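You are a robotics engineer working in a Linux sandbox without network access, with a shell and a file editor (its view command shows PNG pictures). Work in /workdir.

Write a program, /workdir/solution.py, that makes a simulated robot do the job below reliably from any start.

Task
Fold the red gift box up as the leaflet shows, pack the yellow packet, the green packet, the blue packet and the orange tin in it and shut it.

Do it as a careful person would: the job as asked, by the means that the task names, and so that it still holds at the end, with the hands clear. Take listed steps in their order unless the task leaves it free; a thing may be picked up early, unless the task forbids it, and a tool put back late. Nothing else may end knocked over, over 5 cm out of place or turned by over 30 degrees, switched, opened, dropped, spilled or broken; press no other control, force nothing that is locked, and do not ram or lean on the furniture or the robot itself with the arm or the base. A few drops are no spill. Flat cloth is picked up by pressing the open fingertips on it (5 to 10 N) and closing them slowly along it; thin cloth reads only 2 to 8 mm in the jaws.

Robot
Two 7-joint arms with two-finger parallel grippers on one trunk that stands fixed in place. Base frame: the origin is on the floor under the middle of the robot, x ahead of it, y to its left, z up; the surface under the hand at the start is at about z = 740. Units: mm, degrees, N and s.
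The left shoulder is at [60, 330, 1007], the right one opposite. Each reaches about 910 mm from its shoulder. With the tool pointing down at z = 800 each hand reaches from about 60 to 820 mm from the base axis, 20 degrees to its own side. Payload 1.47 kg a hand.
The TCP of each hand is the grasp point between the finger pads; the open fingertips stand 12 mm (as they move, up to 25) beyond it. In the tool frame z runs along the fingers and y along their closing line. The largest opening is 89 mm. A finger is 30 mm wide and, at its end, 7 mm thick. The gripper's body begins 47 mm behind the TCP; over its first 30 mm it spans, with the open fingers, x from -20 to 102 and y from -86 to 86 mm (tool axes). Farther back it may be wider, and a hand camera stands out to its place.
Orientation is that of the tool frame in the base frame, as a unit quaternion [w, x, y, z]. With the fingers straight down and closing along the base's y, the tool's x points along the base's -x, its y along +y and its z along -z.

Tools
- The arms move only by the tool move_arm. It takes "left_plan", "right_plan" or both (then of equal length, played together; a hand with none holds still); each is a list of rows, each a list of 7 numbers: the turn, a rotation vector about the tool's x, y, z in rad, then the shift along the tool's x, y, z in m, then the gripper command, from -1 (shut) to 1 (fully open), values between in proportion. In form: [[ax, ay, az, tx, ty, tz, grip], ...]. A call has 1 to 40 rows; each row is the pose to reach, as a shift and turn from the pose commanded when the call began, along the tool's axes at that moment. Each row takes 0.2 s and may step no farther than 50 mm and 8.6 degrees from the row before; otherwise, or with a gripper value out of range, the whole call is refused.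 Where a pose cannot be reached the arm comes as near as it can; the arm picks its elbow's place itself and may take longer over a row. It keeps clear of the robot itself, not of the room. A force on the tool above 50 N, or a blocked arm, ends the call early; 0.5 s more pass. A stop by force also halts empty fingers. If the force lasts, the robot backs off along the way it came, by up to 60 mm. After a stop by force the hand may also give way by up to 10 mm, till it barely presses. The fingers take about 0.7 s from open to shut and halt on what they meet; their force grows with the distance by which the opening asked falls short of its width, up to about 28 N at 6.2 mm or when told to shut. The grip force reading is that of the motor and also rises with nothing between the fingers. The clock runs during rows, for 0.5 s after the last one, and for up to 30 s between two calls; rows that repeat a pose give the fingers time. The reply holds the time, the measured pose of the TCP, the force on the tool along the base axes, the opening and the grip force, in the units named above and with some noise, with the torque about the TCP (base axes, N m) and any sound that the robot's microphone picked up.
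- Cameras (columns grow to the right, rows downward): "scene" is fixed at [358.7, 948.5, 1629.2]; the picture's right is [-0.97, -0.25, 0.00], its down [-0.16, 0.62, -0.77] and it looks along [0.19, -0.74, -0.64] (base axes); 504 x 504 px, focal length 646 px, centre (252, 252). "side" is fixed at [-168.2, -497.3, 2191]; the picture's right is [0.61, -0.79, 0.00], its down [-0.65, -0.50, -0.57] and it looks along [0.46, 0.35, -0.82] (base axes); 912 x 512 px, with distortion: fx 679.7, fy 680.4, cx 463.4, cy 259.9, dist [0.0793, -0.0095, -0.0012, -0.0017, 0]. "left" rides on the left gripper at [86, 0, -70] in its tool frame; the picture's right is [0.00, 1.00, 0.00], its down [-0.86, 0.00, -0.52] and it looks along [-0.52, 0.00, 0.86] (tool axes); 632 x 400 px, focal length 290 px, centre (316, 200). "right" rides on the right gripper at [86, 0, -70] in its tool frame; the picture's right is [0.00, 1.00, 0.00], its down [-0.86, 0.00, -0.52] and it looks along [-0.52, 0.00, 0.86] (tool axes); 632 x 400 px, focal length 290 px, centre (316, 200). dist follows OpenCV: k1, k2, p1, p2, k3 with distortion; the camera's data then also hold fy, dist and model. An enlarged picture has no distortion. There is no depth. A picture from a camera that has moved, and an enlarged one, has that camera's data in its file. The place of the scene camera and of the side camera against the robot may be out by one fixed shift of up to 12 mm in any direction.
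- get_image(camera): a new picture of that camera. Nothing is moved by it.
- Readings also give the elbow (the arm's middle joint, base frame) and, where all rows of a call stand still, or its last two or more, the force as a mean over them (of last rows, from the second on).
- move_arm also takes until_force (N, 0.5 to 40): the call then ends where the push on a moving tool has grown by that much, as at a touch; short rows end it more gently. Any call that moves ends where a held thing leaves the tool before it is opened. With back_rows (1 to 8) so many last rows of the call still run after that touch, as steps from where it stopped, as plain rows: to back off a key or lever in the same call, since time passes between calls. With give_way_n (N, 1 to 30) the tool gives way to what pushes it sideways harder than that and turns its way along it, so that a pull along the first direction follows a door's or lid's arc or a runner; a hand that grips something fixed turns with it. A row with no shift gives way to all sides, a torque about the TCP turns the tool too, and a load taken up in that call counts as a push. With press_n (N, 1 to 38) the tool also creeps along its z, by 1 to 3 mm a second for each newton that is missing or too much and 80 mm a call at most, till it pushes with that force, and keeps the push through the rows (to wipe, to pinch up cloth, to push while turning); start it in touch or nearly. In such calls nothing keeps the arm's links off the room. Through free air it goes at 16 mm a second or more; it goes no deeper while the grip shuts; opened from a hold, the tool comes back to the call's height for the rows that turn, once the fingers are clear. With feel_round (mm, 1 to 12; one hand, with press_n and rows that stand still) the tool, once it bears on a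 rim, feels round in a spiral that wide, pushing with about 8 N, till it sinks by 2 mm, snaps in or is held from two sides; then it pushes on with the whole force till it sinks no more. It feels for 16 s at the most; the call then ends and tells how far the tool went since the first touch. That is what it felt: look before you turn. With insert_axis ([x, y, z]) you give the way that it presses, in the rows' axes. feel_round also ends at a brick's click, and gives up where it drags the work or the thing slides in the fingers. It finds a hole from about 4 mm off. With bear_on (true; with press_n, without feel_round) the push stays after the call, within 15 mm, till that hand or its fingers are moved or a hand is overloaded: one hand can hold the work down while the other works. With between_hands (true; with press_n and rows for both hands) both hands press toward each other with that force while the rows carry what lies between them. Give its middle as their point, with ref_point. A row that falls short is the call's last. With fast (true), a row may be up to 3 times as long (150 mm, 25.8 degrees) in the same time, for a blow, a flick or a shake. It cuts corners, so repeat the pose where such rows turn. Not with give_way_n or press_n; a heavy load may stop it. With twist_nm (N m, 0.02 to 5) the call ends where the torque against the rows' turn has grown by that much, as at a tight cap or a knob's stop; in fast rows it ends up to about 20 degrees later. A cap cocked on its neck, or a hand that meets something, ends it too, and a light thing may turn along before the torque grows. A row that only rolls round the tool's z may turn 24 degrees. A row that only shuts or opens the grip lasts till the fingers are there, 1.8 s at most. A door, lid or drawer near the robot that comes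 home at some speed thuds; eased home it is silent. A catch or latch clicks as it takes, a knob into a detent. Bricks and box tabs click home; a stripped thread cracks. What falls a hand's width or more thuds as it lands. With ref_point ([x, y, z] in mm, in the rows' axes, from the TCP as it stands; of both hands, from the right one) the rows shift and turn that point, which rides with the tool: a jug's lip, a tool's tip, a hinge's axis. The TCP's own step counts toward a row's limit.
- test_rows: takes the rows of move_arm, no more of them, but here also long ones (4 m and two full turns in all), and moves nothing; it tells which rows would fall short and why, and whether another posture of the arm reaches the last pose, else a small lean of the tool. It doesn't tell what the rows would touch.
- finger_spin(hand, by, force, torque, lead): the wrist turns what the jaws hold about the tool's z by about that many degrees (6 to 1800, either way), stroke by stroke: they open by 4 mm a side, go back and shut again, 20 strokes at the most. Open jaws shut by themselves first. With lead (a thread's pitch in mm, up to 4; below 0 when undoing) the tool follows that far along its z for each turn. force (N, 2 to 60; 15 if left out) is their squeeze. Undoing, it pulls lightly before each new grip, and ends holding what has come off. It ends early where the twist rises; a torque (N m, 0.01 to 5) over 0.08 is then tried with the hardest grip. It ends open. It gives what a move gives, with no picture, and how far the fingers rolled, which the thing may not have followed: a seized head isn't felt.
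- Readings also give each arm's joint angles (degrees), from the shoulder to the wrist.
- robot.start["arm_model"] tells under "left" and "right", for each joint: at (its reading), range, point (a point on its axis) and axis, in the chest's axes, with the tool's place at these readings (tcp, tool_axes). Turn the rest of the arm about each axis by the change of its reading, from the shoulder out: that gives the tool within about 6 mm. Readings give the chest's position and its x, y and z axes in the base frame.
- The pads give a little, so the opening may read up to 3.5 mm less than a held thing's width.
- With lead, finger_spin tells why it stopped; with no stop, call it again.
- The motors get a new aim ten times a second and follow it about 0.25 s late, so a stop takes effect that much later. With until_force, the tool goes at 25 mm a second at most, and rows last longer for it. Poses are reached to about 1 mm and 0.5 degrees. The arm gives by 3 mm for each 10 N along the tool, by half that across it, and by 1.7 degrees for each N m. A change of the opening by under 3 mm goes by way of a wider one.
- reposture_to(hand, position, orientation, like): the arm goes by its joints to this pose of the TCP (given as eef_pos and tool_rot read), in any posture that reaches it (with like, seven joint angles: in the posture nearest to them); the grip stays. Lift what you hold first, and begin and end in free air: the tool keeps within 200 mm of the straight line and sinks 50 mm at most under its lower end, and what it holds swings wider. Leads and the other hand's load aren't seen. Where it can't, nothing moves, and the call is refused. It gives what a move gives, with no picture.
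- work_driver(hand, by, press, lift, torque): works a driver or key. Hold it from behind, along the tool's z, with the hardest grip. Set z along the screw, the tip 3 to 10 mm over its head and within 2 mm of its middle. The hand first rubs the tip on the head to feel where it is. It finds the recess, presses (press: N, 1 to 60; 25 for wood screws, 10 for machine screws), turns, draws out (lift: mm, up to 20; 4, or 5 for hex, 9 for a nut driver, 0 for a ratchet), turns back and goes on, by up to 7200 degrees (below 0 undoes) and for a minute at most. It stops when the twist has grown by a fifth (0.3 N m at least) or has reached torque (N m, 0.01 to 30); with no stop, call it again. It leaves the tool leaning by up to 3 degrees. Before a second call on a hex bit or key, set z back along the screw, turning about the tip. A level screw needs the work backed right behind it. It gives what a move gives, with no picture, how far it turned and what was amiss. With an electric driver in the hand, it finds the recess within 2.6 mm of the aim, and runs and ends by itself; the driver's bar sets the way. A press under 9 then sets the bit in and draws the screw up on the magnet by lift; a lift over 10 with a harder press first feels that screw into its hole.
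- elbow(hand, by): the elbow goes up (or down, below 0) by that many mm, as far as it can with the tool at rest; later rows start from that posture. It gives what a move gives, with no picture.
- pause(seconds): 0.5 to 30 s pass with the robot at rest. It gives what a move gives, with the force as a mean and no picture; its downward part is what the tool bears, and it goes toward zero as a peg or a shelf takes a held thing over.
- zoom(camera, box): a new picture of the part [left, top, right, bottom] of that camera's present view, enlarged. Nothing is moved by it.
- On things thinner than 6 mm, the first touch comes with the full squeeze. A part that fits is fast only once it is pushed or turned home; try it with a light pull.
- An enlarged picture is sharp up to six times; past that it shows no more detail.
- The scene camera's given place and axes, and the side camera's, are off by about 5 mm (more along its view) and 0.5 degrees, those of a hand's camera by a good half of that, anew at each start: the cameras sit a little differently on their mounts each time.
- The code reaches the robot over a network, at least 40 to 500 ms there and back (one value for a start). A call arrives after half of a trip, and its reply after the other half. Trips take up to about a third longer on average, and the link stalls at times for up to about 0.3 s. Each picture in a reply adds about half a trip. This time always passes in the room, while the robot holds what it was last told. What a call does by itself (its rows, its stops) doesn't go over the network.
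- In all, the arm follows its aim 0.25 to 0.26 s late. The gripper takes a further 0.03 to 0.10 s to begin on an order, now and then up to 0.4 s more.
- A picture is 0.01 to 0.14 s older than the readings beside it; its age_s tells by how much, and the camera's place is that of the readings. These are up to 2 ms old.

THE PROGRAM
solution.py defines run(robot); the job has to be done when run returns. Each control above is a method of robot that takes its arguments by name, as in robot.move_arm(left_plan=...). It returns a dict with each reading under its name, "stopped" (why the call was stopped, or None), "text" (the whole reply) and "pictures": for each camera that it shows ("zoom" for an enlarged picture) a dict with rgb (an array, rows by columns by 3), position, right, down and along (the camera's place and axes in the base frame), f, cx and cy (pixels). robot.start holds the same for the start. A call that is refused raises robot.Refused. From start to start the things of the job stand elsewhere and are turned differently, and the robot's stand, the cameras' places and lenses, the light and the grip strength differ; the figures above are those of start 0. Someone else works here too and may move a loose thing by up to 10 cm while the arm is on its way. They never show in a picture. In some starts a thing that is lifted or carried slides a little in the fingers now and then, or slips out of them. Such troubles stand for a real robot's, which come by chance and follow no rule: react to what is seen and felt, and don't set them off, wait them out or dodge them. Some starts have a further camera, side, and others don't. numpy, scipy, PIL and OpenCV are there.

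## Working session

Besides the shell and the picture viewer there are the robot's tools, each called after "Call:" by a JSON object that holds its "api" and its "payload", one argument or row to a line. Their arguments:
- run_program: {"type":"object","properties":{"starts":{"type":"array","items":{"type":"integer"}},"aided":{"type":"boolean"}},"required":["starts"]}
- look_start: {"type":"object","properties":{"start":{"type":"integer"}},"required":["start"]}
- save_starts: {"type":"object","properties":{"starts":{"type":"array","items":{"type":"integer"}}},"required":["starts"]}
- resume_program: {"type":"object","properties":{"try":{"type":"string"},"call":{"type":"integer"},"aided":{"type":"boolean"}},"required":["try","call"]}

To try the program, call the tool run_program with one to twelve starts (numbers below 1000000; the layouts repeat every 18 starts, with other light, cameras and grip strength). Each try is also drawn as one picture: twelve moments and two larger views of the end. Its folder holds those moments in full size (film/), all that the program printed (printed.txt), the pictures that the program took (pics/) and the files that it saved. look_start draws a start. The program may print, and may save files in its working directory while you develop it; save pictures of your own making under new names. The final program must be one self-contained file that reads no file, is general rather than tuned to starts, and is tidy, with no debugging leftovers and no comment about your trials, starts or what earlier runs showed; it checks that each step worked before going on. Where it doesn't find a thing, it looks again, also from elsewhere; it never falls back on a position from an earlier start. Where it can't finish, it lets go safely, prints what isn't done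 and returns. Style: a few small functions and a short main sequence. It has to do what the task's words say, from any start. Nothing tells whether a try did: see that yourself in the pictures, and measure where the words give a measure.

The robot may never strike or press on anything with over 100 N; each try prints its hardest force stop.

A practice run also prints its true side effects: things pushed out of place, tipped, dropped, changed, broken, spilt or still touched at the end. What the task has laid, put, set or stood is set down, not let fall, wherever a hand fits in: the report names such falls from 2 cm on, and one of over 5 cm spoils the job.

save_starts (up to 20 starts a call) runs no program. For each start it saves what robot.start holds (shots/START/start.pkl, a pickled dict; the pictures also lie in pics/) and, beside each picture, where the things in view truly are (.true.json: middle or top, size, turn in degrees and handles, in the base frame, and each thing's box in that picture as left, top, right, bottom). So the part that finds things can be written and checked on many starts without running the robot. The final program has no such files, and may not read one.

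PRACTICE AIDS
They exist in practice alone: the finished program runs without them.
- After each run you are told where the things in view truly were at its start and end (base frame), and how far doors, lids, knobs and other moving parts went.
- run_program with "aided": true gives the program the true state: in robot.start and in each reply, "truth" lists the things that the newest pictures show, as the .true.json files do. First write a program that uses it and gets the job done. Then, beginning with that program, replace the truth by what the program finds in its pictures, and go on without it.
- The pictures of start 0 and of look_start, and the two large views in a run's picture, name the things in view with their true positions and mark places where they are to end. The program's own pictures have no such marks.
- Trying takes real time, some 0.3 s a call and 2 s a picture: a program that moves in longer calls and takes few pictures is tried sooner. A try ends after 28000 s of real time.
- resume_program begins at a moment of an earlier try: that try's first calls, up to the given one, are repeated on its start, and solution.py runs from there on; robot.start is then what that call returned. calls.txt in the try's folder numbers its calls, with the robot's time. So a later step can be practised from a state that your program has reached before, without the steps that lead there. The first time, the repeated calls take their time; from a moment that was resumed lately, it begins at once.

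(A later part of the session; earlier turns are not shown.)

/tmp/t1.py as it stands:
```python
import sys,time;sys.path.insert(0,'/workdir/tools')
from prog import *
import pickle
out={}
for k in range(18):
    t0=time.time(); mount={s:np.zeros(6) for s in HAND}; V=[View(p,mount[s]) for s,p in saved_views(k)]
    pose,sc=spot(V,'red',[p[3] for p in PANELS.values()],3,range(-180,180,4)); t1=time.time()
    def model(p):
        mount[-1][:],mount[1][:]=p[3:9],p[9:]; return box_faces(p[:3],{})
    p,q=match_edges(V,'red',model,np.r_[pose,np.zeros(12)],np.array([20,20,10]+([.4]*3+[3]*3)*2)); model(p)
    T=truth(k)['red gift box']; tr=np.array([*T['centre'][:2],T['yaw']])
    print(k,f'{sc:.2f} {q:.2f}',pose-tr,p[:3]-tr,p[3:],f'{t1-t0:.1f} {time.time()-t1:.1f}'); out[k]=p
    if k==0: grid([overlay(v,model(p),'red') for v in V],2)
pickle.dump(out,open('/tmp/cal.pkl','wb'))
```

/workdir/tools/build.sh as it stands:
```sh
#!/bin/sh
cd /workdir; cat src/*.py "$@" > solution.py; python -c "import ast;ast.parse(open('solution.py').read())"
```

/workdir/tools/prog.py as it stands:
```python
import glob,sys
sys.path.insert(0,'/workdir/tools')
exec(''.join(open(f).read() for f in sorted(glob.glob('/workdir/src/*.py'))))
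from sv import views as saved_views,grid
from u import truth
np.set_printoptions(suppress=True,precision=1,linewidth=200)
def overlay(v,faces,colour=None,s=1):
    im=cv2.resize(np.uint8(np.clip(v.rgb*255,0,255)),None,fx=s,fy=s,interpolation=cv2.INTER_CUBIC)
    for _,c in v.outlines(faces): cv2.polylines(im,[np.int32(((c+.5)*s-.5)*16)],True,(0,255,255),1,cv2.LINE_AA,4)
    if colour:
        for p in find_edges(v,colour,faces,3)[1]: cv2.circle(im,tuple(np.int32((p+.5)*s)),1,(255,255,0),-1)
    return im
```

```bash
cd /workdir && cat src/b_vision.py && cat dev/trace.py dev/t1.py && cat tools/lk
```

```text
# ---------------------------------------------------------------- shapes

def mirrored(half):
    return half + [(-x, y) for x, y in half[::-1]]


# Each panel: its parent, a point of its crease, the way it points from there, and its
# outline, all on the flat blank. Panels that come in pairs are given for the right side.
MIDDLE_PANELS = {
    "floor": (None, (0, 0), (0, 1), mirrored([(101.5, -69), (101.5, 69)])),
    "front": ("floor", (0, -69), (0, -1), mirrored([(103, -118), (103, -69)])),
    "ridge": ("front", (0, -118), (0, -1), mirrored([(103, -125), (103, -118)])),
    "inner": ("ridge", (0, -125), (0, -1), mirrored([(95.5, -171.5), (98, -125)])),
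    "back": ("floor", (0, 69), (0, 1), mirrored([(101.5, 69), (101.5, 118)])),
    "lid": ("back", (0, 118), (0, 1), mirrored([(97, 118), (97, 246.5)])),
    "flap": ("lid", (0, 246.5), (0, 1), mirrored([(92, 246.5), (81.5, 288)])),
}
PAIRED_PANELS = {
    "side": ("floor", (101.5, 0), (1, 0), [(101.5, -66), (150.5, -66), (150.5, 66), (101.5, 66)]),
    "front ear": ("side", (0, -66), (0, -1), [(104.5, -125), (138.5, -125), (149, -105), (149, -66), (104.5, -66)]),
    "back ear": ("side", (0, 66), (0, 1), [(104.5, 66), (149, 66), (149, 102), (139, 121.5), (104.5, 121.5)]),
    "wing": ("lid", (97, 0), (1, 0), [(97, 124), (112, 131), (122, 141), (131, 155), (139, 171), (139, 224), (97, 240)]),
}
PANELS = dict(MIDDLE_PANELS)
PANELS.update({(name, s): (parent if parent in MIDDLE_PANELS else (parent, s), np.multiply(at, (s, 1)),
                           np.multiply(way, (s, 1)), np.multiply(outline, (s, 1))[::s])
               for name, (parent, at, way, outline) in PAIRED_PANELS.items() for s in HAND})

PACKET = np.array([(35, -22), (35, 22), (-35, 22), (-35, -22)])
TIN = 25 * np.transpose(cs(np.arange(0, 360, 20)))
GOODS = {"yellow": PACKET, "green": PACKET, "blue": PACKET, "orange": TIN}
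GOODS_HEIGHT = 18
HUES = {"red": (2, 11, 0.35), "orange": (23, 10, 0.2), "yellow": (44, 10, 0.35),
        "green": (135, 30, 0.18), "blue": (215, 15, 0.28)}  # hue, its tolerance, least saturation


def at_height(outline, z):
    return np.column_stack([outline, np.full(len(outline), z)])


def box_faces(pose, folds):
    """Both faces of each panel in the base frame, each listed anticlockwise as seen from outside."""
    placed, faces = {None: (spin(EZ, pose[2]).as_matrix(), to_base(pose, np.zeros(3)))}, []
    for name, (parent, at, way, outline) in PANELS.items():
        turn, shift = placed[parent]
        if folds.get(name):
            fold, crease = spin([way[1], -way[0], 0], folds[name]).as_matrix(), np.array([*at, 1.5])
            turn, shift = turn @ fold, shift + turn @ (crease - fold @ crease)
        placed[name] = turn, shift
        faces += [at_height(outline, 3) @ turn.T + shift, at_height(outline, 0)[::-1] @ turn.T + shift]
    return faces


def goods_faces(name, pose, z):
    top, foot = (to_base(pose, at_height(GOODS[name], z + h)) for h in (GOODS_HEIGHT, 0))
    return [top] + [np.array([top[i], top[i - 1], foot[i - 1], foot[i]]) for i in range(len(top))]


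# ---------------------------------------------------------------- seeing

MAP_X, MAP_Y, CELL = np.arange(0, 1100, 4.0), np.arange(-500, 750, 4.0), 4.0


class View:
    """A picture of a hand's camera, with the colour cast taken out."""

    def __init__(self, picture, mount):
        self.picture, self.mount = picture, mount
        rgb = np.asarray(picture["rgb"], np.float32)
        grey = (rgb.min(2) > 0.62 * rgb.max(2)) & (rgb.min(2) > 60) & (rgb.max(2) < 245)
        cast = np.median(rgb[grey], 0) if grey.sum() > 2000 else np.full(3, 128, np.float32)
        self.rgb = cv2.GaussianBlur(rgb * (cast.mean() / cast) / 255, (0, 0), 0.7)
        self.hue, self.saturation, self.value = cv2.split(cv2.cvtColor(self.rgb, cv2.COLOR_RGB2HSV))
        self.dark = (self.value < 0.19) & (self.saturation < 0.45) | (self.value < 0.08)

    def project(self, points):
        p = self.picture
        local = (points - np.array(p["position"])) @ np.transpose([p["right"], p["down"], p["along"]])
        local = local + np.cross(np.radians(self.mount[:3]), local) + self.mount[3:]
        return p["f"] * local[..., :2] / np.maximum(local[..., 2:], 10) + [p["cx"] - 0.5, p["cy"] - 0.5]

    def mask(self, colour):
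        hue, tolerance, saturation = HUES[colour]
        mask = np.uint8((abs(wrap(self.hue - hue)) < tolerance) & (self.saturation > saturation) & ~self.dark)
        return mask if colour == "red" else cv2.morphologyEx(mask, cv2.MORPH_CLOSE, np.ones((9, 9)))

    def bare(self):
        """Where there is plain grey table."""
        shade = np.log(cv2.GaussianBlur(self.value, (0, 0), 1) + 0.02)
        smooth = np.hypot(cv2.Sobel(shade, -1, 1, 0), cv2.Sobel(shade, -1, 0, 1)) < 0.16
        plain = cv2.morphologyEx(np.uint8(smooth & (self.saturation < 0.2) & (self.value > 0.22)),
                                 cv2.MORPH_OPEN, np.ones((5, 5)))
        _, labels, stats, _ = cv2.connectedComponentsWithStats(plain, connectivity=4)
        return (labels > 0) & (stats[labels, cv2.CC_STAT_AREA] > 3000)

    def votes(self, colour):
        """+1 where the colour is, -1 where it is not, 0 where the black fingers may hide it."""
        return np.where(self.mask(colour), 1, self.dark - 1.0).astype(np.float32)

    def tint(self, colour):
        """How strong the colour is in each pixel; it falls evenly across a blurred edge."""
        pure = cv2.cvtColor(np.float32([[[HUES[colour][0], 1, 1]]]), cv2.COLOR_HSV2RGB)[0, 0]
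        return self.rgb @ (pure - pure.mean())

    def from_above(self, image, z):
        """An image of this camera as a map of the level z above the table."""
        x, y = np.meshgrid(MAP_X, MAP_Y, indexing="ij")
        return sample(image, self.project(np.dstack([x, y, np.full(x.shape, TABLE + z)])))

    def outlines(self, faces):
        """The faces that are turned to the camera, as (first corner's number, corners in the picture)."""
        firsts = np.cumsum([0] + [len(face) for face in faces])
        corners = np.split(self.project(np.vstack(faces)).astype(np.float32), firsts[1:-1])
        return [(first, c) for first, c in zip(firsts, corners) if cv2.contourArea(c, True) < 0]

    def silhouette(self, faces):
        image = np.zeros(self.dark.shape, np.uint8)
        for _, corners in self.outlines(faces):
            cv2.fillPoly(image, [np.int32(corners * 16)], 1, shift=4)
        return image


def sample(image, pixels):
    return cv2.remap(np.float32(image), np.float32(pixels), None, cv2.INTER_LINEAR)


def stamp(outlines, turn, radius):
    """Outlines turned about their origin and drawn on the map's grid, with the origin in the middle."""
    half = int(radius / CELL)
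    image = np.zeros((2 * half + 1, 2 * half + 1), np.float32)
    for outline in outlines:
        cells = spin(EZ, turn).apply(at_height(outline, 0))[:, 1::-1] / CELL + half
        cv2.fillPoly(image, [np.int32(cells * 16)], 1, shift=4)
    return image


def footprint(faces, margin):
    """The cells of the map that lie under these faces or within the margin."""
    image = np.zeros((len(MAP_X), len(MAP_Y)), np.uint8)
    for face in faces:
        cv2.fillPoly(image, [np.int32((face[:, 1::-1] - [MAP_Y[0], MAP_X[0]]) / CELL * 16)], 1, shift=4)
    return distance_to(image) <= margin


def distance_to(cells):
    return CELL * cv2.distanceTransform(np.uint8(cells == 0), cv2.DIST_L2, 5)


def spot(views, colour, outlines, z, turns):
    """Searches the whole table for a flat shape of one colour; gives its pose and a score up to 1."""
    maps = [view.from_above(view.votes(colour), z) for view in views]
    votes = sum(maps) / np.maximum(sum(map(abs, maps)), 1)
    best = (None, -1)
    for turn in turns:
        shape = stamp(outlines, turn, max(np.hypot(*np.vstack(outlines).T)) + 24)
        rim = cv2.dilate(shape, np.ones((11, 11))) - cv2.dilate(shape, np.ones((5, 5)))
        score = (cv2.filter2D(votes, -1, shape / shape.sum(), borderType=cv2.BORDER_CONSTANT)
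                 - cv2.filter2D(np.maximum(votes, 0), -1, 2 * rim / rim.sum(), borderType=cv2.BORDER_CONSTANT))
        i, j = np.unravel_index(score.argmax(), score.shape)
        best = max(best, (np.array([MAP_X[i], MAP_Y[j], turn]), score[i, j]), key=lambda found: found[1])
    return best


def match_area(views, colour, model, start, spread):
    """Varies one value of the model at a time until its silhouettes cover the colour best."""
    votes = [view.votes(colour) for view in views]

    def score(values):
        faces = model(values)
        cover = sum(vote[view.silhouette(faces) > 0].sum() for view, vote in zip(views, votes))
        return cover - 30 * np.sum(((values - start) / spread) ** 2)

    values = np.array(start, float)
    for scale in (1, 1, 0.4, 0.15):
        for step in np.diag(spread) * scale:
            values = max((values + k * step for k in (0, -0.5, 0.5, -1, 1, -2, 2)), key=score)
    return values


def find_edges(view, colour, faces, reach):
    """Looks across the silhouette's rim for where the colour ends.
    Gives the corners' numbers of each edge, the pixel found, and how many could have been found."""
    rows = [(first + (i - 1) % len(c), first + i, *(c[i - 1] + t * (c[i] - c[i - 1])), *(c[i] - c[i - 1]))
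            for first, c in view.outlines(faces) for i in range(len(c))
            for count in [int(min(np.linalg.norm(c[i] - c[i - 1]), 800) / 4)] for t in (np.arange(count) + 0.5) / count]
    rows = np.reshape(rows, (-1, 6))
    ends, points, out = rows[:, :2].astype(int), rows[:, 2:4], rows[:, 5:3:-1] * [-1, 1]
    out /= np.linalg.norm(out, axis=1, keepdims=True)

    def across(image, offsets):
        return sample(image, points[:, None] + out[:, None] * np.reshape(offsets, (-1, 1)))

    if not len(rows):
        return ends, points, 0
    rim = (across(view.silhouette(faces), [3, 5]).max(1) < 0.1) & (across(~view.dark, [-4, 4]).min(1) > 0.9)
    offsets = np.arange(-reach - 2.5, reach + 3, 0.5)
    tint, inside = across(view.tint(colour), offsets), across(view.mask(colour), offsets)
    drop = (tint[:, 3:-7] - tint[:, 7:-3]) * (inside[:, :-10] > 0.5) * (inside[:, 10:] < 0.5)
    offsets = offsets[5:-5]
    peak = (drop * np.exp(-0.5 * (offsets / reach) ** 2)).argmax(1)
    near = np.maximum(drop, 0) ** 2 * (abs(offsets - offsets[peak, None]) < 1.6)
    found = rim & (drop.max(1) > 0.025) & (peak > 0) & (peak < len(offsets) - 1)
    shift = near[found] @ offsets / near[found].sum(1)
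    return ends[found], points[found] + out[found] * shift[:, None], rim.sum()


def match_edges(views, colour, model, start, spread, reaches=(10, 6, 4, 3)):
    """Fits the model's values to the edges in the pictures; also gives the share of its rim that fits."""
    def misses(values):
        corners, result = np.vstack(model(values)), []
        for view, (ends, pixels, _) in zip(views, edges):
            a, b = view.project(corners)[ends.T]
            along = (b - a) / np.linalg.norm(b - a, axis=1, keepdims=True)
            result.append(along[:, 0] * (pixels - a)[:, 1] - along[:, 1] * (pixels - a)[:, 0])
        return np.concatenate(result)

    def errors(values):
        miss = misses(values)
        return np.concatenate([miss / np.sqrt(1 + (miss * 3 / reach) ** 2), 2 * (values - start) / spread])

    values = np.array(start, float)
    for reach in reaches:
        edges = [find_edges(view, colour, model(values), reach) for view in views]
        values = least_squares(errors, values, x_scale=spread, max_nfev=12).x
    return values, np.sum(abs(misses(values)) < 2) / max(sum(edge[2] for edge in edges), 20)

# ---- dev tracing
import sys as _sys,pickle as _pk
_LOG=open('log.txt','w'); _T={}; _N=[0]; _ST={}
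np.set_printoptions(suppress=True,precision=1,linewidth=250)
def log(*a): print(*a,file=_LOG,flush=True)
_f=lambda v:'('+' '.join(f'{x:.0f}' for x in v)+')'
_g=lambda v:'('+' '.join(f'{x:.1f}' for x in v)+')'
_AB={'front':'front wall','ridge':'wall top','inner':'inner wall','back':'back wall','flap':'lid flap','wing':'lid wing'}
def _tn(n): return _AB.get(n,n) if isinstance(n,str) else HAND[n[1]]+' '+_AB.get(n[0],n[0])
def _who():
    f=_sys._getframe(2); n=[]
    while f and len(n)<2:
        if f.f_code.co_name not in ('move','go','call','_call','lift','<lambda>','until','travel','pause','_move','_look'): n.append(f.f_code.co_name+(':%d'%f.f_lineno if not n else ''))
        f=f.f_back
    return '<'.join(n)
_oc=Rig.call
def _call(s,name,**a):
    _ST[_N[0]]=dict(box=s.box.copy(),folds=dict(s.folds),aim={h:(p.copy(),r.as_quat()) for h,(p,r) in s.aim.items()},opening=dict(s.opening),clicks=s.clicks,goods=dict(s.goods),who=_who())
    _N[0]+=1
    try: r=_oc(s,name,**a)
    except s.robot.Refused as e:
        log(f'!! #{_N[0]} refused',name,e,_who()); raise
    for t in r.get('truth',[]): _T[t['name'].replace('red gift box ','')]=t
    s._seen={t['name'].replace('red gift box ','') for t in r.get('truth',[])}
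    if name in('move_arm','reposture_to','pause'):
        odd=[l for l in r['text'].split('\n') if not l.startswith(('time','left_','right_','chest','left joints','right joints','stops so far','truth')) and 'as much as was asked' not in l]
        if odd: log(f'!! #{_N[0]}',_who(),' / '.join(l[:170] for l in odd))
    return r
Rig.call=_call
_om=Rig.move; _last={}
def _angles(s,full=False):
    out=[]
    for n,t in _T.items():
        if 'now' in t and n in s._seen and (abs(t['now']-_last.get(n,0))>1.5 or full and abs(t['now'])>1.5):
            out.append(''.join(w[0] for w in n.split()).upper()+f"={t['now']:.0f}"); _last[n]=t['now']
    return ' '.join(out)
def _err(pose):
    b=_T.get('red gift box')
    return _g([*from_base(pose,b['centre'])[:2],wrap(b['yaw']-pose[2])])+(f" tilt{b['tilt']}" if b.get('tilt') else '') if b else ''
def _move(s,paths,**k):
    r=_om(s,paths,**k)
    log(f"  #{_N[0]} t{s.reading['time']:.0f} {_who()}",*[f"{HAND[h][0]}{_f(s.at(h).tip)}F{_f(s.force(h))}g{s.gap(h):.0f}" for h in HAND if h in paths or np.linalg.norm(s.force(h))>3],_angles(s),'box',_err(s.box),'touch' if r else '')
    return r
Rig.move=_move
_ol=look; _ome=match_edges; _q=[0]
def match_edges(*a,**k):
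    r=_ome(*a,**k); _q[0]=r[1]; return r
def look(rig,*loose,**k):
    before=(rig.box.copy(),dict(rig.folds))
    try: p=_ol(rig,*loose,**k)
    finally: _pk.dump(([(v.picture,v.mount) for v in rig.views],before,loose,dict(_T)),open(f'look{_N[0]:03d}.pkl','wb'))
    log(f"LOOK #{_N[0]} t{rig.reading['time']:.0f} {_who()} at {_f(p)} q={_q[0]:.2f} err",_err(p),*[f"{_tn(n)}={rig.folds[n]:.0f}/{_T.get(_tn(n),{}).get('now',-99):.0f}" for n in loose],'|',_angles(rig,True))
    return p

def dump(rig): _pk.dump((_ST,rig.mount,rig.camera,rig.table and tuple(rig.table)),open('state.pkl','wb'))
def resumed(robot):
    import base64,zlib
    st,mount,camera,table,n=_pk.loads(zlib.decompress(base64.b64decode(_STATE))); rig=Rig(robot); _N[0]=n
    rig.mount,rig.camera,rig.table=mount,camera,Table(*table); st.pop('who'); aim=st.pop('aim'); rig.__dict__.update(st)
    for h,(p,q) in aim.items():
        if np.linalg.norm(rig.measured(h)[0]-p)<35: rig.aim[h]=(p,Rotation.from_quat(q))
    return rig
_omw=measure_wings
def measure_wings(rig):
    _omw(rig); log(f"LOOK #{_N[0]} wings q={_q[0]:.2f}",*[f"{rig.folds[n]:.0f}/{_T.get(_tn(n),{}).get('now',-99):.0f}" for n in WINGS])
_GN={'yellow':'yellow packet','green':'green packet','blue':'blue packet','orange':'orange tin'}
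_ong=note_goods
def note_goods(rig,views):
    seen=_ong(rig,views)
    def e(n):
        t=_T.get(_GN[n]); p=rig.goods[n]
        return n[0]+_f(from_base(rig.box,[*p[:2],TABLE])[:2])+(_f([*(p[:2]-t['centre'][:2]),t['centre'][2]-749,0 if n=='orange' else wrap(2*(p[2]-t['yaw']))/2]) if t else '')
    log(f"GOODS #{_N[0]} t{rig.reading['time']:.0f} {_who()}",*map(e,seen)); _pk.dump(([(v.picture,v.mount) for v in views],dict(_T)),open(f'goods{_N[0]:03d}.pkl','wb'))
    return seen
_opg=plan_grasp
def plan_grasp(rig,name):
    g=_opg(rig,name); w=over_goods(rig,name,*g[:3])
    log(f"PLAN {name} tip{_g(g.grip.tip)} w{g.grip.gap} lean{np.degrees(np.arccos(-g.grip.rot.apply(EZ)[2])):.0f} yaw{yaw_of(RIGHT,w.rot):.0f} open{g.opening} slot{g.slot} yaw{yaw_of(RIGHT,in_slot(g.grip,g.slot).rot):.0f} strain {strain(rig,w):.0f} {strain(rig,in_slot(g.grip,g.slot)):.0f}")
    return g

_oh=hands_off
def hands_off(rig): log('FAILED',_sys.exc_info()[1]); _oh(rig)
_orun=run; _oi=Rig.__init__; _R=[]
def _init(s,r): _oi(s,r); _R.append(s)
Rig.__init__=_init
def run(robot):
    try: _orun(robot); log('END',_angles(_R[0],True))
    finally: dump(_R[0])
#!/bin/sh
# summary of a run's logs: lk RUN [pattern]
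for d in /workdir/runs/$1_start*; do echo "== $(basename $d)"; grep -E "${2:-LOOK|!!|FAIL|DONE}" $d/log.txt | cut -c1-${3:-170}; done
```

View /workdir/start0/pics/000_scene.png

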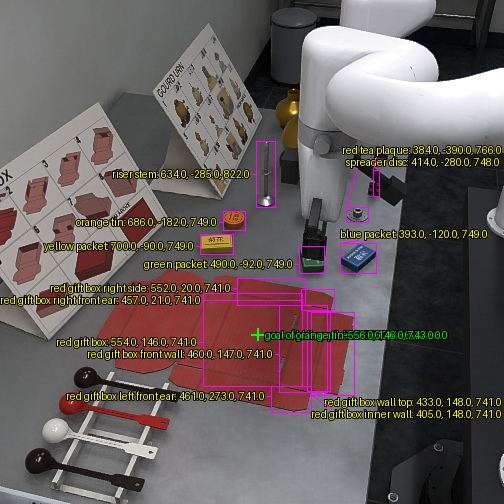

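```bash
cd /workdir && tools/build.sh dev/trace.py dev/t1.py
```

```text
(no output)
```

Call:
{"api": "run_program", "payload": {
  "starts": [0,4,7],
  "aided": true
}}

```text
start 0: the program ran to its end; ended at 713 s after 351 calls; force stops 0; side effects: none; picture: runs/065_start0/film.png
truly, at the start (base frame, mm): red gift box middle [554.0, 146.0, 741.0], turned -91.0 degrees; yellow packet middle [700.0, -90.0, 749.0], turned -161.0 degrees; red gift box inside top [556.0, 146.0, 743.0], turned -91.0 degrees; green packet middle [490.0, -92.0, 749.0], turned -72.0 degrees; blue packet middle [393.0, -120.0, 749.0], turned 62.0 degrees; orange tin middle [686.0, -182.0, 749.0], turned 95.0 degrees; herb basket middle [519.0, -275.0, 767.0], turned 90.0 degrees; spreader disc middle [414.0, -280.0, 748.0], turned 90.0 degrees; red gift box right front ear middle [457.0, 21.0, 741.0], turned to -0.0 degrees (shut 90.0, open 0.0); riser stem middle [634.0, -285.0, 822.0], turned 90.0 degrees; red gift box right side middle [552.0, 20.0, 741.0], turned to 0.0 degrees (shut 90.0, open 0.0); red gift box left front ear middle [461.0, 273.0, 741.0], turned to -0.0 degrees (shut 90.0, open 0.0); red gift box wall top middle [433.0, 148.0, 741.0], turned to -0.0 degrees (shut 90.0, open 0.0); red gift box front wall middle [460.0, 147.0, 741.0], turned to -0.0 degrees (shut 90.0, open 0.0); red gift box inner wall middle [405.0, 148.0, 741.0], turned to -0.0 degrees (shut 90.0, open 0.0); red tea plaque middle [384.0, -390.0, 766.0], turned -90.0 degrees
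truly, at the end (base frame, mm): red gift box middle [431.0, 121.0, 741.0], turned -89.0 degrees; yellow packet middle [470.0, 119.0, 752.0], turned 91.0 degrees; red gift box inside top [433.0, 121.0, 743.0], turned -89.0 degrees; green packet middle [431.0, 182.0, 752.0], turned 1.0 degrees; blue packet middle [435.0, 57.0, 752.0], turned 2.0 degrees; orange tin middle [686.0, -182.0, 749.0], turned 95.0 degrees; red gift box right side middle [433.0, 19.0, 766.0], turned to 89.4 degrees (shut 90.0, open 0.0); red gift box left side middle [430.0, 222.0, 766.0], turned to 89.4 degrees (shut 90.0, open 0.0); red gift box right lid wing middle [589.0, 26.0, 817.0], turned to 91.1 degrees (shut 90.0, open 0.0); red gift box right back ear middle [500.0, 47.0, 766.0], turned to 87.0 degrees (shut 90.0, open 0.0); red gift box right front ear middle [366.0, 47.0, 766.0], turned to 89.6 degrees (shut 90.0, open 0.0); red gift box left lid wing middle [586.0, 219.0, 817.0], turned to 91.1 degrees (shut 90.0, open 0.0); red gift box left back ear middle [496.0, 196.0, 766.0], turned to 89.0 degrees (shut 90.0, open 0.0); red gift box left front ear middle [364.0, 192.0, 766.0], turned to 89.6 degrees (shut 90.0, open 0.0); red gift box wall top middle [365.0, 120.0, 791.0], turned to 87.5 degrees (shut 90.0, open 0.0); red gift box inner wall middle [369.0, 120.0, 767.0], turned to 91.6 degrees (shut 90.0, open 0.0)
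truly, parts that move: red gift box right front ear turns from 90 (shut) to 0 (open) degrees: -0 at the start, -1.4 to 144.9 on the way, 89.6 at the end; red gift box right side turns from 90 (shut) to 0 (open) degrees: 0 at the start, 0 to 135 on the way, 89.4 at the end; red gift box left front ear turns from 90 (shut) to 0 (open) degrees: -0 at the start, -0.8 to 147 on the way, 89.6 at the end; red gift box wall top turns from 90 (shut) to 0 (open) degrees: -0 at the start, -0.1 to 98.1 on the way, 87.5 at the end; red gift box front wall turns from 90 (shut) to 0 (open) degrees: -0 at the start, -0.1 to 90.7 on the way, 89.4 at the end; red gift box inner wall turns from 90 (shut) to 0 (open) degrees: -0 at the start, -0 to 108.7 on the way, 91.6 at the end; red gift box left side turns from 90 (shut) to 0 (open) degrees: 0 at the start, 0 to 134.6 on the way, 89.4 at the end; red gift box left back ear turns from 90 (shut) to 0 (open) degrees: 0 at the start, -0.8 to 154.6 on the way, 89 at the end
solution.py:1344: RuntimeWarning: invalid value encountered in arccos
  log(f"PLAN {name} tip{_g(g.grip.tip)} w{g.grip.gap} lean{np.degrees(np.arccos(-g.grip.rot.apply(EZ)[2])):.0f} yaw{yaw_of(RIGHT,w.rot):.0f} open{g.opening} slot{g.slot} yaw{yaw_of(RIGHT,in_slot(g.grip,g.slot).rot):.0f} strain {strain(rig,w):.0f} {strain(rig,in_slot(g.grip,g.slot)):.0f}")
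Stopped: the blue one of the goods cannot be found. Not done: pack the goods, shut the box.

start 4: the program ran to its end; ended at 464 s after 259 calls; force stops 0; side effects: none; picture: runs/065_start4/film.png
truly, at the start (base frame, mm): red gift box middle [481.0, 223.0, 741.0], turned -85.0 degrees; yellow packet middle [459.0, -12.0, 749.0], turned 104.0 degrees; red gift box inside top [483.0, 223.0, 743.0], turned -85.0 degrees; green packet middle [567.0, -30.0, 749.0], turned -92.0 degrees; blue packet middle [657.0, -52.0, 749.0], turned -76.0 degrees; orange tin middle [755.0, 28.0, 749.0], turned -158.0 degrees; red gift box front wall middle [388.0, 215.0, 741.0], turned to -0.0 degrees (shut 90.0, open 0.0); red gift box wall top middle [360.0, 213.0, 741.0], turned to -0.0 degrees (shut 90.0, open 0.0); red gift box left front ear middle [377.0, 341.0, 741.0], turned to -0.0 degrees (shut 90.0, open 0.0); red gift box inner wall middle [333.0, 211.0, 741.0], turned to -0.0 degrees (shut 90.0, open 0.0); red gift box left side middle [471.0, 349.0, 741.0], turned to 0.0 degrees (shut 90.0, open 0.0); red gift box back wall middle [575.0, 230.0, 741.0], turned to -0.0 degrees (shut 90.0, open 0.0); red gift box right front ear middle [397.0, 90.0, 741.0], turned to -0.0 degrees (shut 90.0, open 0.0); red gift box right side middle [492.0, 97.0, 741.0], turned to 0.0 degrees (shut 90.0, open 0.0); red gift box left back ear middle [564.0, 356.0, 741.0], turned to 0.0 degrees (shut 90.0, open 0.0); spreader disc middle [464.0, -130.0, 748.0], turned 90.0 degrees
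truly, at the end (base frame, mm): red gift box middle [610.0, 215.0, 742.0], turned -89.0 degrees; yellow packet middle [459.0, -12.0, 749.0], turned 104.0 degrees; red gift box inside top [612.0, 215.0, 743.0], turned -89.0 degrees; green packet middle [567.0, -30.0, 749.0], turned -92.0 degrees; blue packet middle [657.0, -52.0, 749.0], turned -76.0 degrees; orange tin middle [755.0, 28.0, 749.0], turned -158.0 degrees; red gift box right side middle [612.0, 109.0, 766.0], turned to 79.8 degrees (shut 90.0, open 0.0); red gift box left side middle [608.0, 320.0, 766.0], turned to 80.6 degrees (shut 90.0, open 0.0); red gift box right front ear middle [543.0, 136.0, 771.0], turned to 84.1 degrees (shut 90.0, open 0.0); red gift box right back ear middle [705.0, 110.0, 766.0], turned to -0.5 degrees (shut 90.0, open 0.0); red gift box left front ear middle [540.0, 290.0, 770.0], turned to 84.1 degrees (shut 90.0, open 0.0); red gift box left back ear middle [701.0, 322.0, 766.0], turned to -0.9 degrees (shut 90.0, open 0.0); riser stem middle [684.0, -135.0, 822.0], turned 90.0 degrees; herb basket middle [569.0, -125.0, 767.0], turned 90.0 degrees; red gift box right lid wing middle [797.0, 103.0, 742.0], turned to 0.0 degrees (shut 90.0, open 0.0); red gift box front wall middle [516.0, 213.0, 742.0], turned to 0.9 degrees (shut 90.0, open 0.0)
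truly, parts that move: red gift box front wall turns from 90 (shut) to 0 (open) degrees: -0 at the start, -0.1 to 12 on the way, 0.9 at the end; red gift box wall top turns from 90 (shut) to 0 (open) degrees: -0 at the start, -0.1 to 26.5 on the way, 11.6 at the end; red gift box left front ear turns from 90 (shut) to 0 (open) degrees: -0 at the start, -2.8 to 146.9 on the way, 84.1 at the end; red gift box inner wall turns from 90 (shut) to 0 (open) degrees: -0 at the start, -0 to 44.4 on the way, 21.5 at the end; red gift box left side turns from 90 (shut) to 0 (open) degrees: 0 at the start, 0 to 135.8 on the way, 80.6 at the end; red gift box back wall turns from 90 (shut) to 0 (open) degrees: -0 at the start, -0 to 0.2 on the way, -0 at the end; red gift box right front ear turns from 90 (shut) to 0 (open) degrees: -0 at the start, -0.7 to 145.8 on the way, 84.1 at the end; red gift box right side turns from 90 (shut) to 0 (open) degrees: 0 at the start, -0.1 to 134.5 on the way, 79.8 at the end
Stopped: the front wall is not locked. Not done: fold the tray, fold the back wall and the lid, pack the goods, shut the box.

start 7: the program ran to its end; ended at 938 s after 422 calls; force stops 0; side effects: none; picture: runs/065_start7/film.png
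truly, at the start (base frame, mm): red gift box middle [496.0, 157.0, 741.0], turned -105.0 degrees; yellow packet middle [325.0, -51.0, 749.0], turned 135.0 degrees; red gift box inside top [498.0, 157.0, 743.0], turned -105.0 degrees; green packet middle [467.0, -88.0, 749.0], turned 39.0 degrees; blue packet middle [567.0, -130.0, 749.0], turned 5.0 degrees; orange tin middle [724.0, -133.0, 749.0], turned -127.0 degrees; red gift box left back ear middle [618.0, 256.0, 741.0], turned to 0.0 degrees (shut 90.0, open 0.0); red gift box left side middle [528.0, 279.0, 741.0], turned to 0.0 degrees (shut 90.0, open 0.0); brown dosing spoon middle [684.0, 383.0, 774.0], turned 0.0 degrees; herb basket middle [469.0, -225.0, 767.0], turned 90.0 degrees; red gift box left lid wing middle [704.0, 222.0, 741.0], turned to 0.0 degrees (shut 90.0, open 0.0); red gift box left front ear middle [436.0, 303.0, 741.0], turned to -0.0 degrees (shut 90.0, open 0.0); red gift box back wall middle [587.0, 133.0, 741.0], turned to -0.0 degrees (shut 90.0, open 0.0); red dosing spoon middle [684.0, 438.0, 774.0], turned 0.0 degrees; riser stem middle [584.0, -235.0, 822.0], turned 90.0 degrees; spreader disc middle [364.0, -230.0, 748.0], turned 90.0 degrees
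truly, at the end (base frame, mm): red gift box middle [423.0, 126.0, 741.0], turned -90.0 degrees; yellow packet middle [462.0, 126.0, 752.0], turned 91.0 degrees; red gift box inside top [425.0, 126.0, 743.0], turned -90.0 degrees; green packet middle [423.0, 190.0, 752.0], turned 1.0 degrees; blue packet middle [426.0, 63.0, 752.0], turned 1.0 degrees; orange tin middle [410.0, 123.0, 752.0], turned 83.0 degrees; red gift box left lid wing middle [427.0, 222.0, 772.0], turned to 91.7 degrees (shut 90.0, open 0.0); red gift box right lid wing middle [428.0, 30.0, 772.0], turned to 92.1 degrees (shut 90.0, open 0.0); red gift box left side middle [423.0, 228.0, 766.0], turned to 89.5 degrees (shut 90.0, open 0.0); red gift box right side middle [424.0, 24.0, 766.0], turned to 89.5 degrees (shut 90.0, open 0.0); red gift box left back ear middle [489.0, 201.0, 766.0], turned to 89.4 degrees (shut 90.0, open 0.0); red gift box left front ear middle [357.0, 198.0, 766.0], turned to 89.6 degrees (shut 90.0, open 0.0); red gift box right front ear middle [358.0, 53.0, 766.0], turned to 89.6 degrees (shut 90.0, open 0.0); red gift box right back ear middle [490.0, 52.0, 766.0], turned to 89.4 degrees (shut 90.0, open 0.0); red gift box lid middle [430.0, 126.0, 790.0], turned to 92.9 degrees (shut 90.0, open 0.0); red gift box wall top middle [357.0, 126.0, 791.0], turned to 84.0 degrees (shut 90.0, open 0.0)
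truly, parts that move: red gift box left back ear turns from 90 (shut) to 0 (open) degrees: 0 at the start, -0.6 to 149.8 on the way, 89.4 at the end; red gift box left side turns from 90 (shut) to 0 (open) degrees: 0 at the start, 0 to 134.5 on the way, 89.5 at the end; red gift box left lid wing turns from 90 (shut) to 0 (open) degrees: 0 at the start, -0.1 to 157 on the way, 91.7 at the end; red gift box left front ear turns from 90 (shut) to 0 (open) degrees: -0 at the start, -0.7 to 147.1 on the way, 89.6 at the end; red gift box back wall turns from 90 (shut) to 0 (open) degrees: -0 at the start, -1.4 to 71.5 on the way, 23.7 at the end; red gift box wall top turns from 90 (shut) to 0 (open) degrees: -0 at the start, -0 to 94.5 on the way, 84 at the end; red gift box front wall turns from 90 (shut) to 0 (open) degrees: -0 at the start, -0.1 to 90.8 on the way, 89.4 at the end; red gift box inner wall turns from 90 (shut) to 0 (open) degrees: -0 at the start, -0 to 121.5 on the way, 95.1 at the end
solution.py:1344: RuntimeWarning: invalid value encountered in arccos
  log(f"PLAN {name} tip{_g(g.grip.tip)} w{g.grip.gap} lean{np.degrees(np.arccos(-g.grip.rot.apply(EZ)[2])):.0f} yaw{yaw_of(RIGHT,w.rot):.0f} open{g.opening} slot{g.slot} yaw{yaw_of(RIGHT,in_slot(g.grip,g.slot).rot):.0f} strain {strain(rig,w):.0f} {strain(rig,in_slot(g.grip,g.slot)):.0f}")
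```

```bash
cd /workdir; tools/lk 065 'FAIL|END|PLAN|!!' 150
```

```text
== 065_start0
!! #124 squeeze_front:795<lock_front stopped in row 3 (right hand): the held thing left the tool; the commanded pose is now the measured one
!! #132 press_ridge:806<lock_front heard: click, click
PLAN yellow tip(0.0 0.0 3.0) w70 leannan yaw72 open18 slot(0, 37, 180) yaw180 strain 0 0
PLAN green tip(0.0 0.0 3.0) w70 leannan yaw163 open18 slot(-65, 1, 270) yaw90 strain 0 0
PLAN blue tip(0.0 0.0 3.0) w70 leannan yaw27 open18 slot(65, 1, 270) yaw90 strain 0 0
FAILED the blue one of the goods cannot be found
END RFE=90 LFE=90 RS=89 IW=92 WT=88 LS=89 LBE=89 LLW=91 RBE=87 RLW=91
== 065_start4
!! #126 prise:704<roll_front right hand out of reach, approached as far as the arm can: row 11 (row 11: the arm is stretched; short by 5.0 mm and 2.0 
!! #127 prise:704<roll_front right hand out of reach, approached as far as the arm can: row 1 (row 1: the arm is stretched; short by 4.0 mm and 1.0 de
!! #128 prise:704<roll_front right hand out of reach, approached as far as the arm can: row 1 (row 1: the arm is stretched; short by 4.0 mm and 1.0 de
!! #135 prise:704<roll_front right hand out of reach, approached as far as the arm can: row 11 (row 11: the arm is stretched; short by 5.0 mm and 3.0 
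!! #136 prise:704<roll_front right hand out of reach, approached as far as the arm can: row 1 (row 1: the arm is stretched; short by 4.0 mm and 2.0 de
!! #137 prise:704<roll_front right hand out of reach, approached as far as the arm can: row 1 (row 1: the arm is stretched; short by 5.0 mm and 2.0 de
!! #224 prise:704<roll_front right hand out of reach, approached as far as the arm can: row 6 (row 6: the arm is stretched; short by 4.0 mm and 2.0 de
!! #225 prise:704<roll_front right hand out of reach, approached as far as the arm can: row 1 (row 1: the arm is stretched; short by 5.0 mm and 4.0 de
!! #226 prise:704<roll_front right hand out of reach, approached as far as the arm can: row 1 (row 1: the arm is stretched; short by 4.0 mm and 2.0 de
!! #227 prise:704<roll_front right hand out of reach, approached as far as the arm can: row 1 (row 1: the arm is stretched; short by 4.0 mm and 3.0 de
!! #228 prise:704<roll_front right hand out of reach, approached as far as the arm can: row 1 (row 1: the arm is stretched; short by 5.0 mm and 4.0 de
!! #229 prise:704<roll_front right hand out of reach, approached as far as the arm can: row 1 (row 1: the arm is stretched; short by 6.0 mm and 4.0 de
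!! #230 prise:704<roll_front right hand out of reach, approached as far as the arm can: row 1 (row 1: the arm is stretched; short by 5.0 mm and 3.0 de
!! #231 prise:704<roll_front right hand out of reach, approached as far as the arm can: row 1 (row 1: the arm is stretched; short by 5.0 mm and 4.0 de
FAILED the front wall is not locked
END LFE=84 LS=81 RFE=84 RS=80
== 065_start7
!! #131 press_ridge:806<lock_front heard: click, click
PLAN yellow tip(0.0 0.0 3.0) w70 leannan yaw135 open18 slot(0, 37, 180) yaw180 strain 0 0
PLAN green tip(0.0 0.0 3.0) w70 leannan yaw52 open18 slot(-65, 1, 270) yaw90 strain 0 0
PLAN blue tip(0.0 0.0 3.0) w70 leannan yaw87 open18 slot(65, 1, 270) yaw90 strain 0 0
PLAN orange tip(0.0 2.4 12.1) w50 lean12 yaw47 open18 slot(0, -20, 165) yaw195 strain 0 0
END LFE=90 WT=84 RS=90 LS=90 RBE=89 RFE=90 LBE=89 LLW=92 L=93 RLW=92
```

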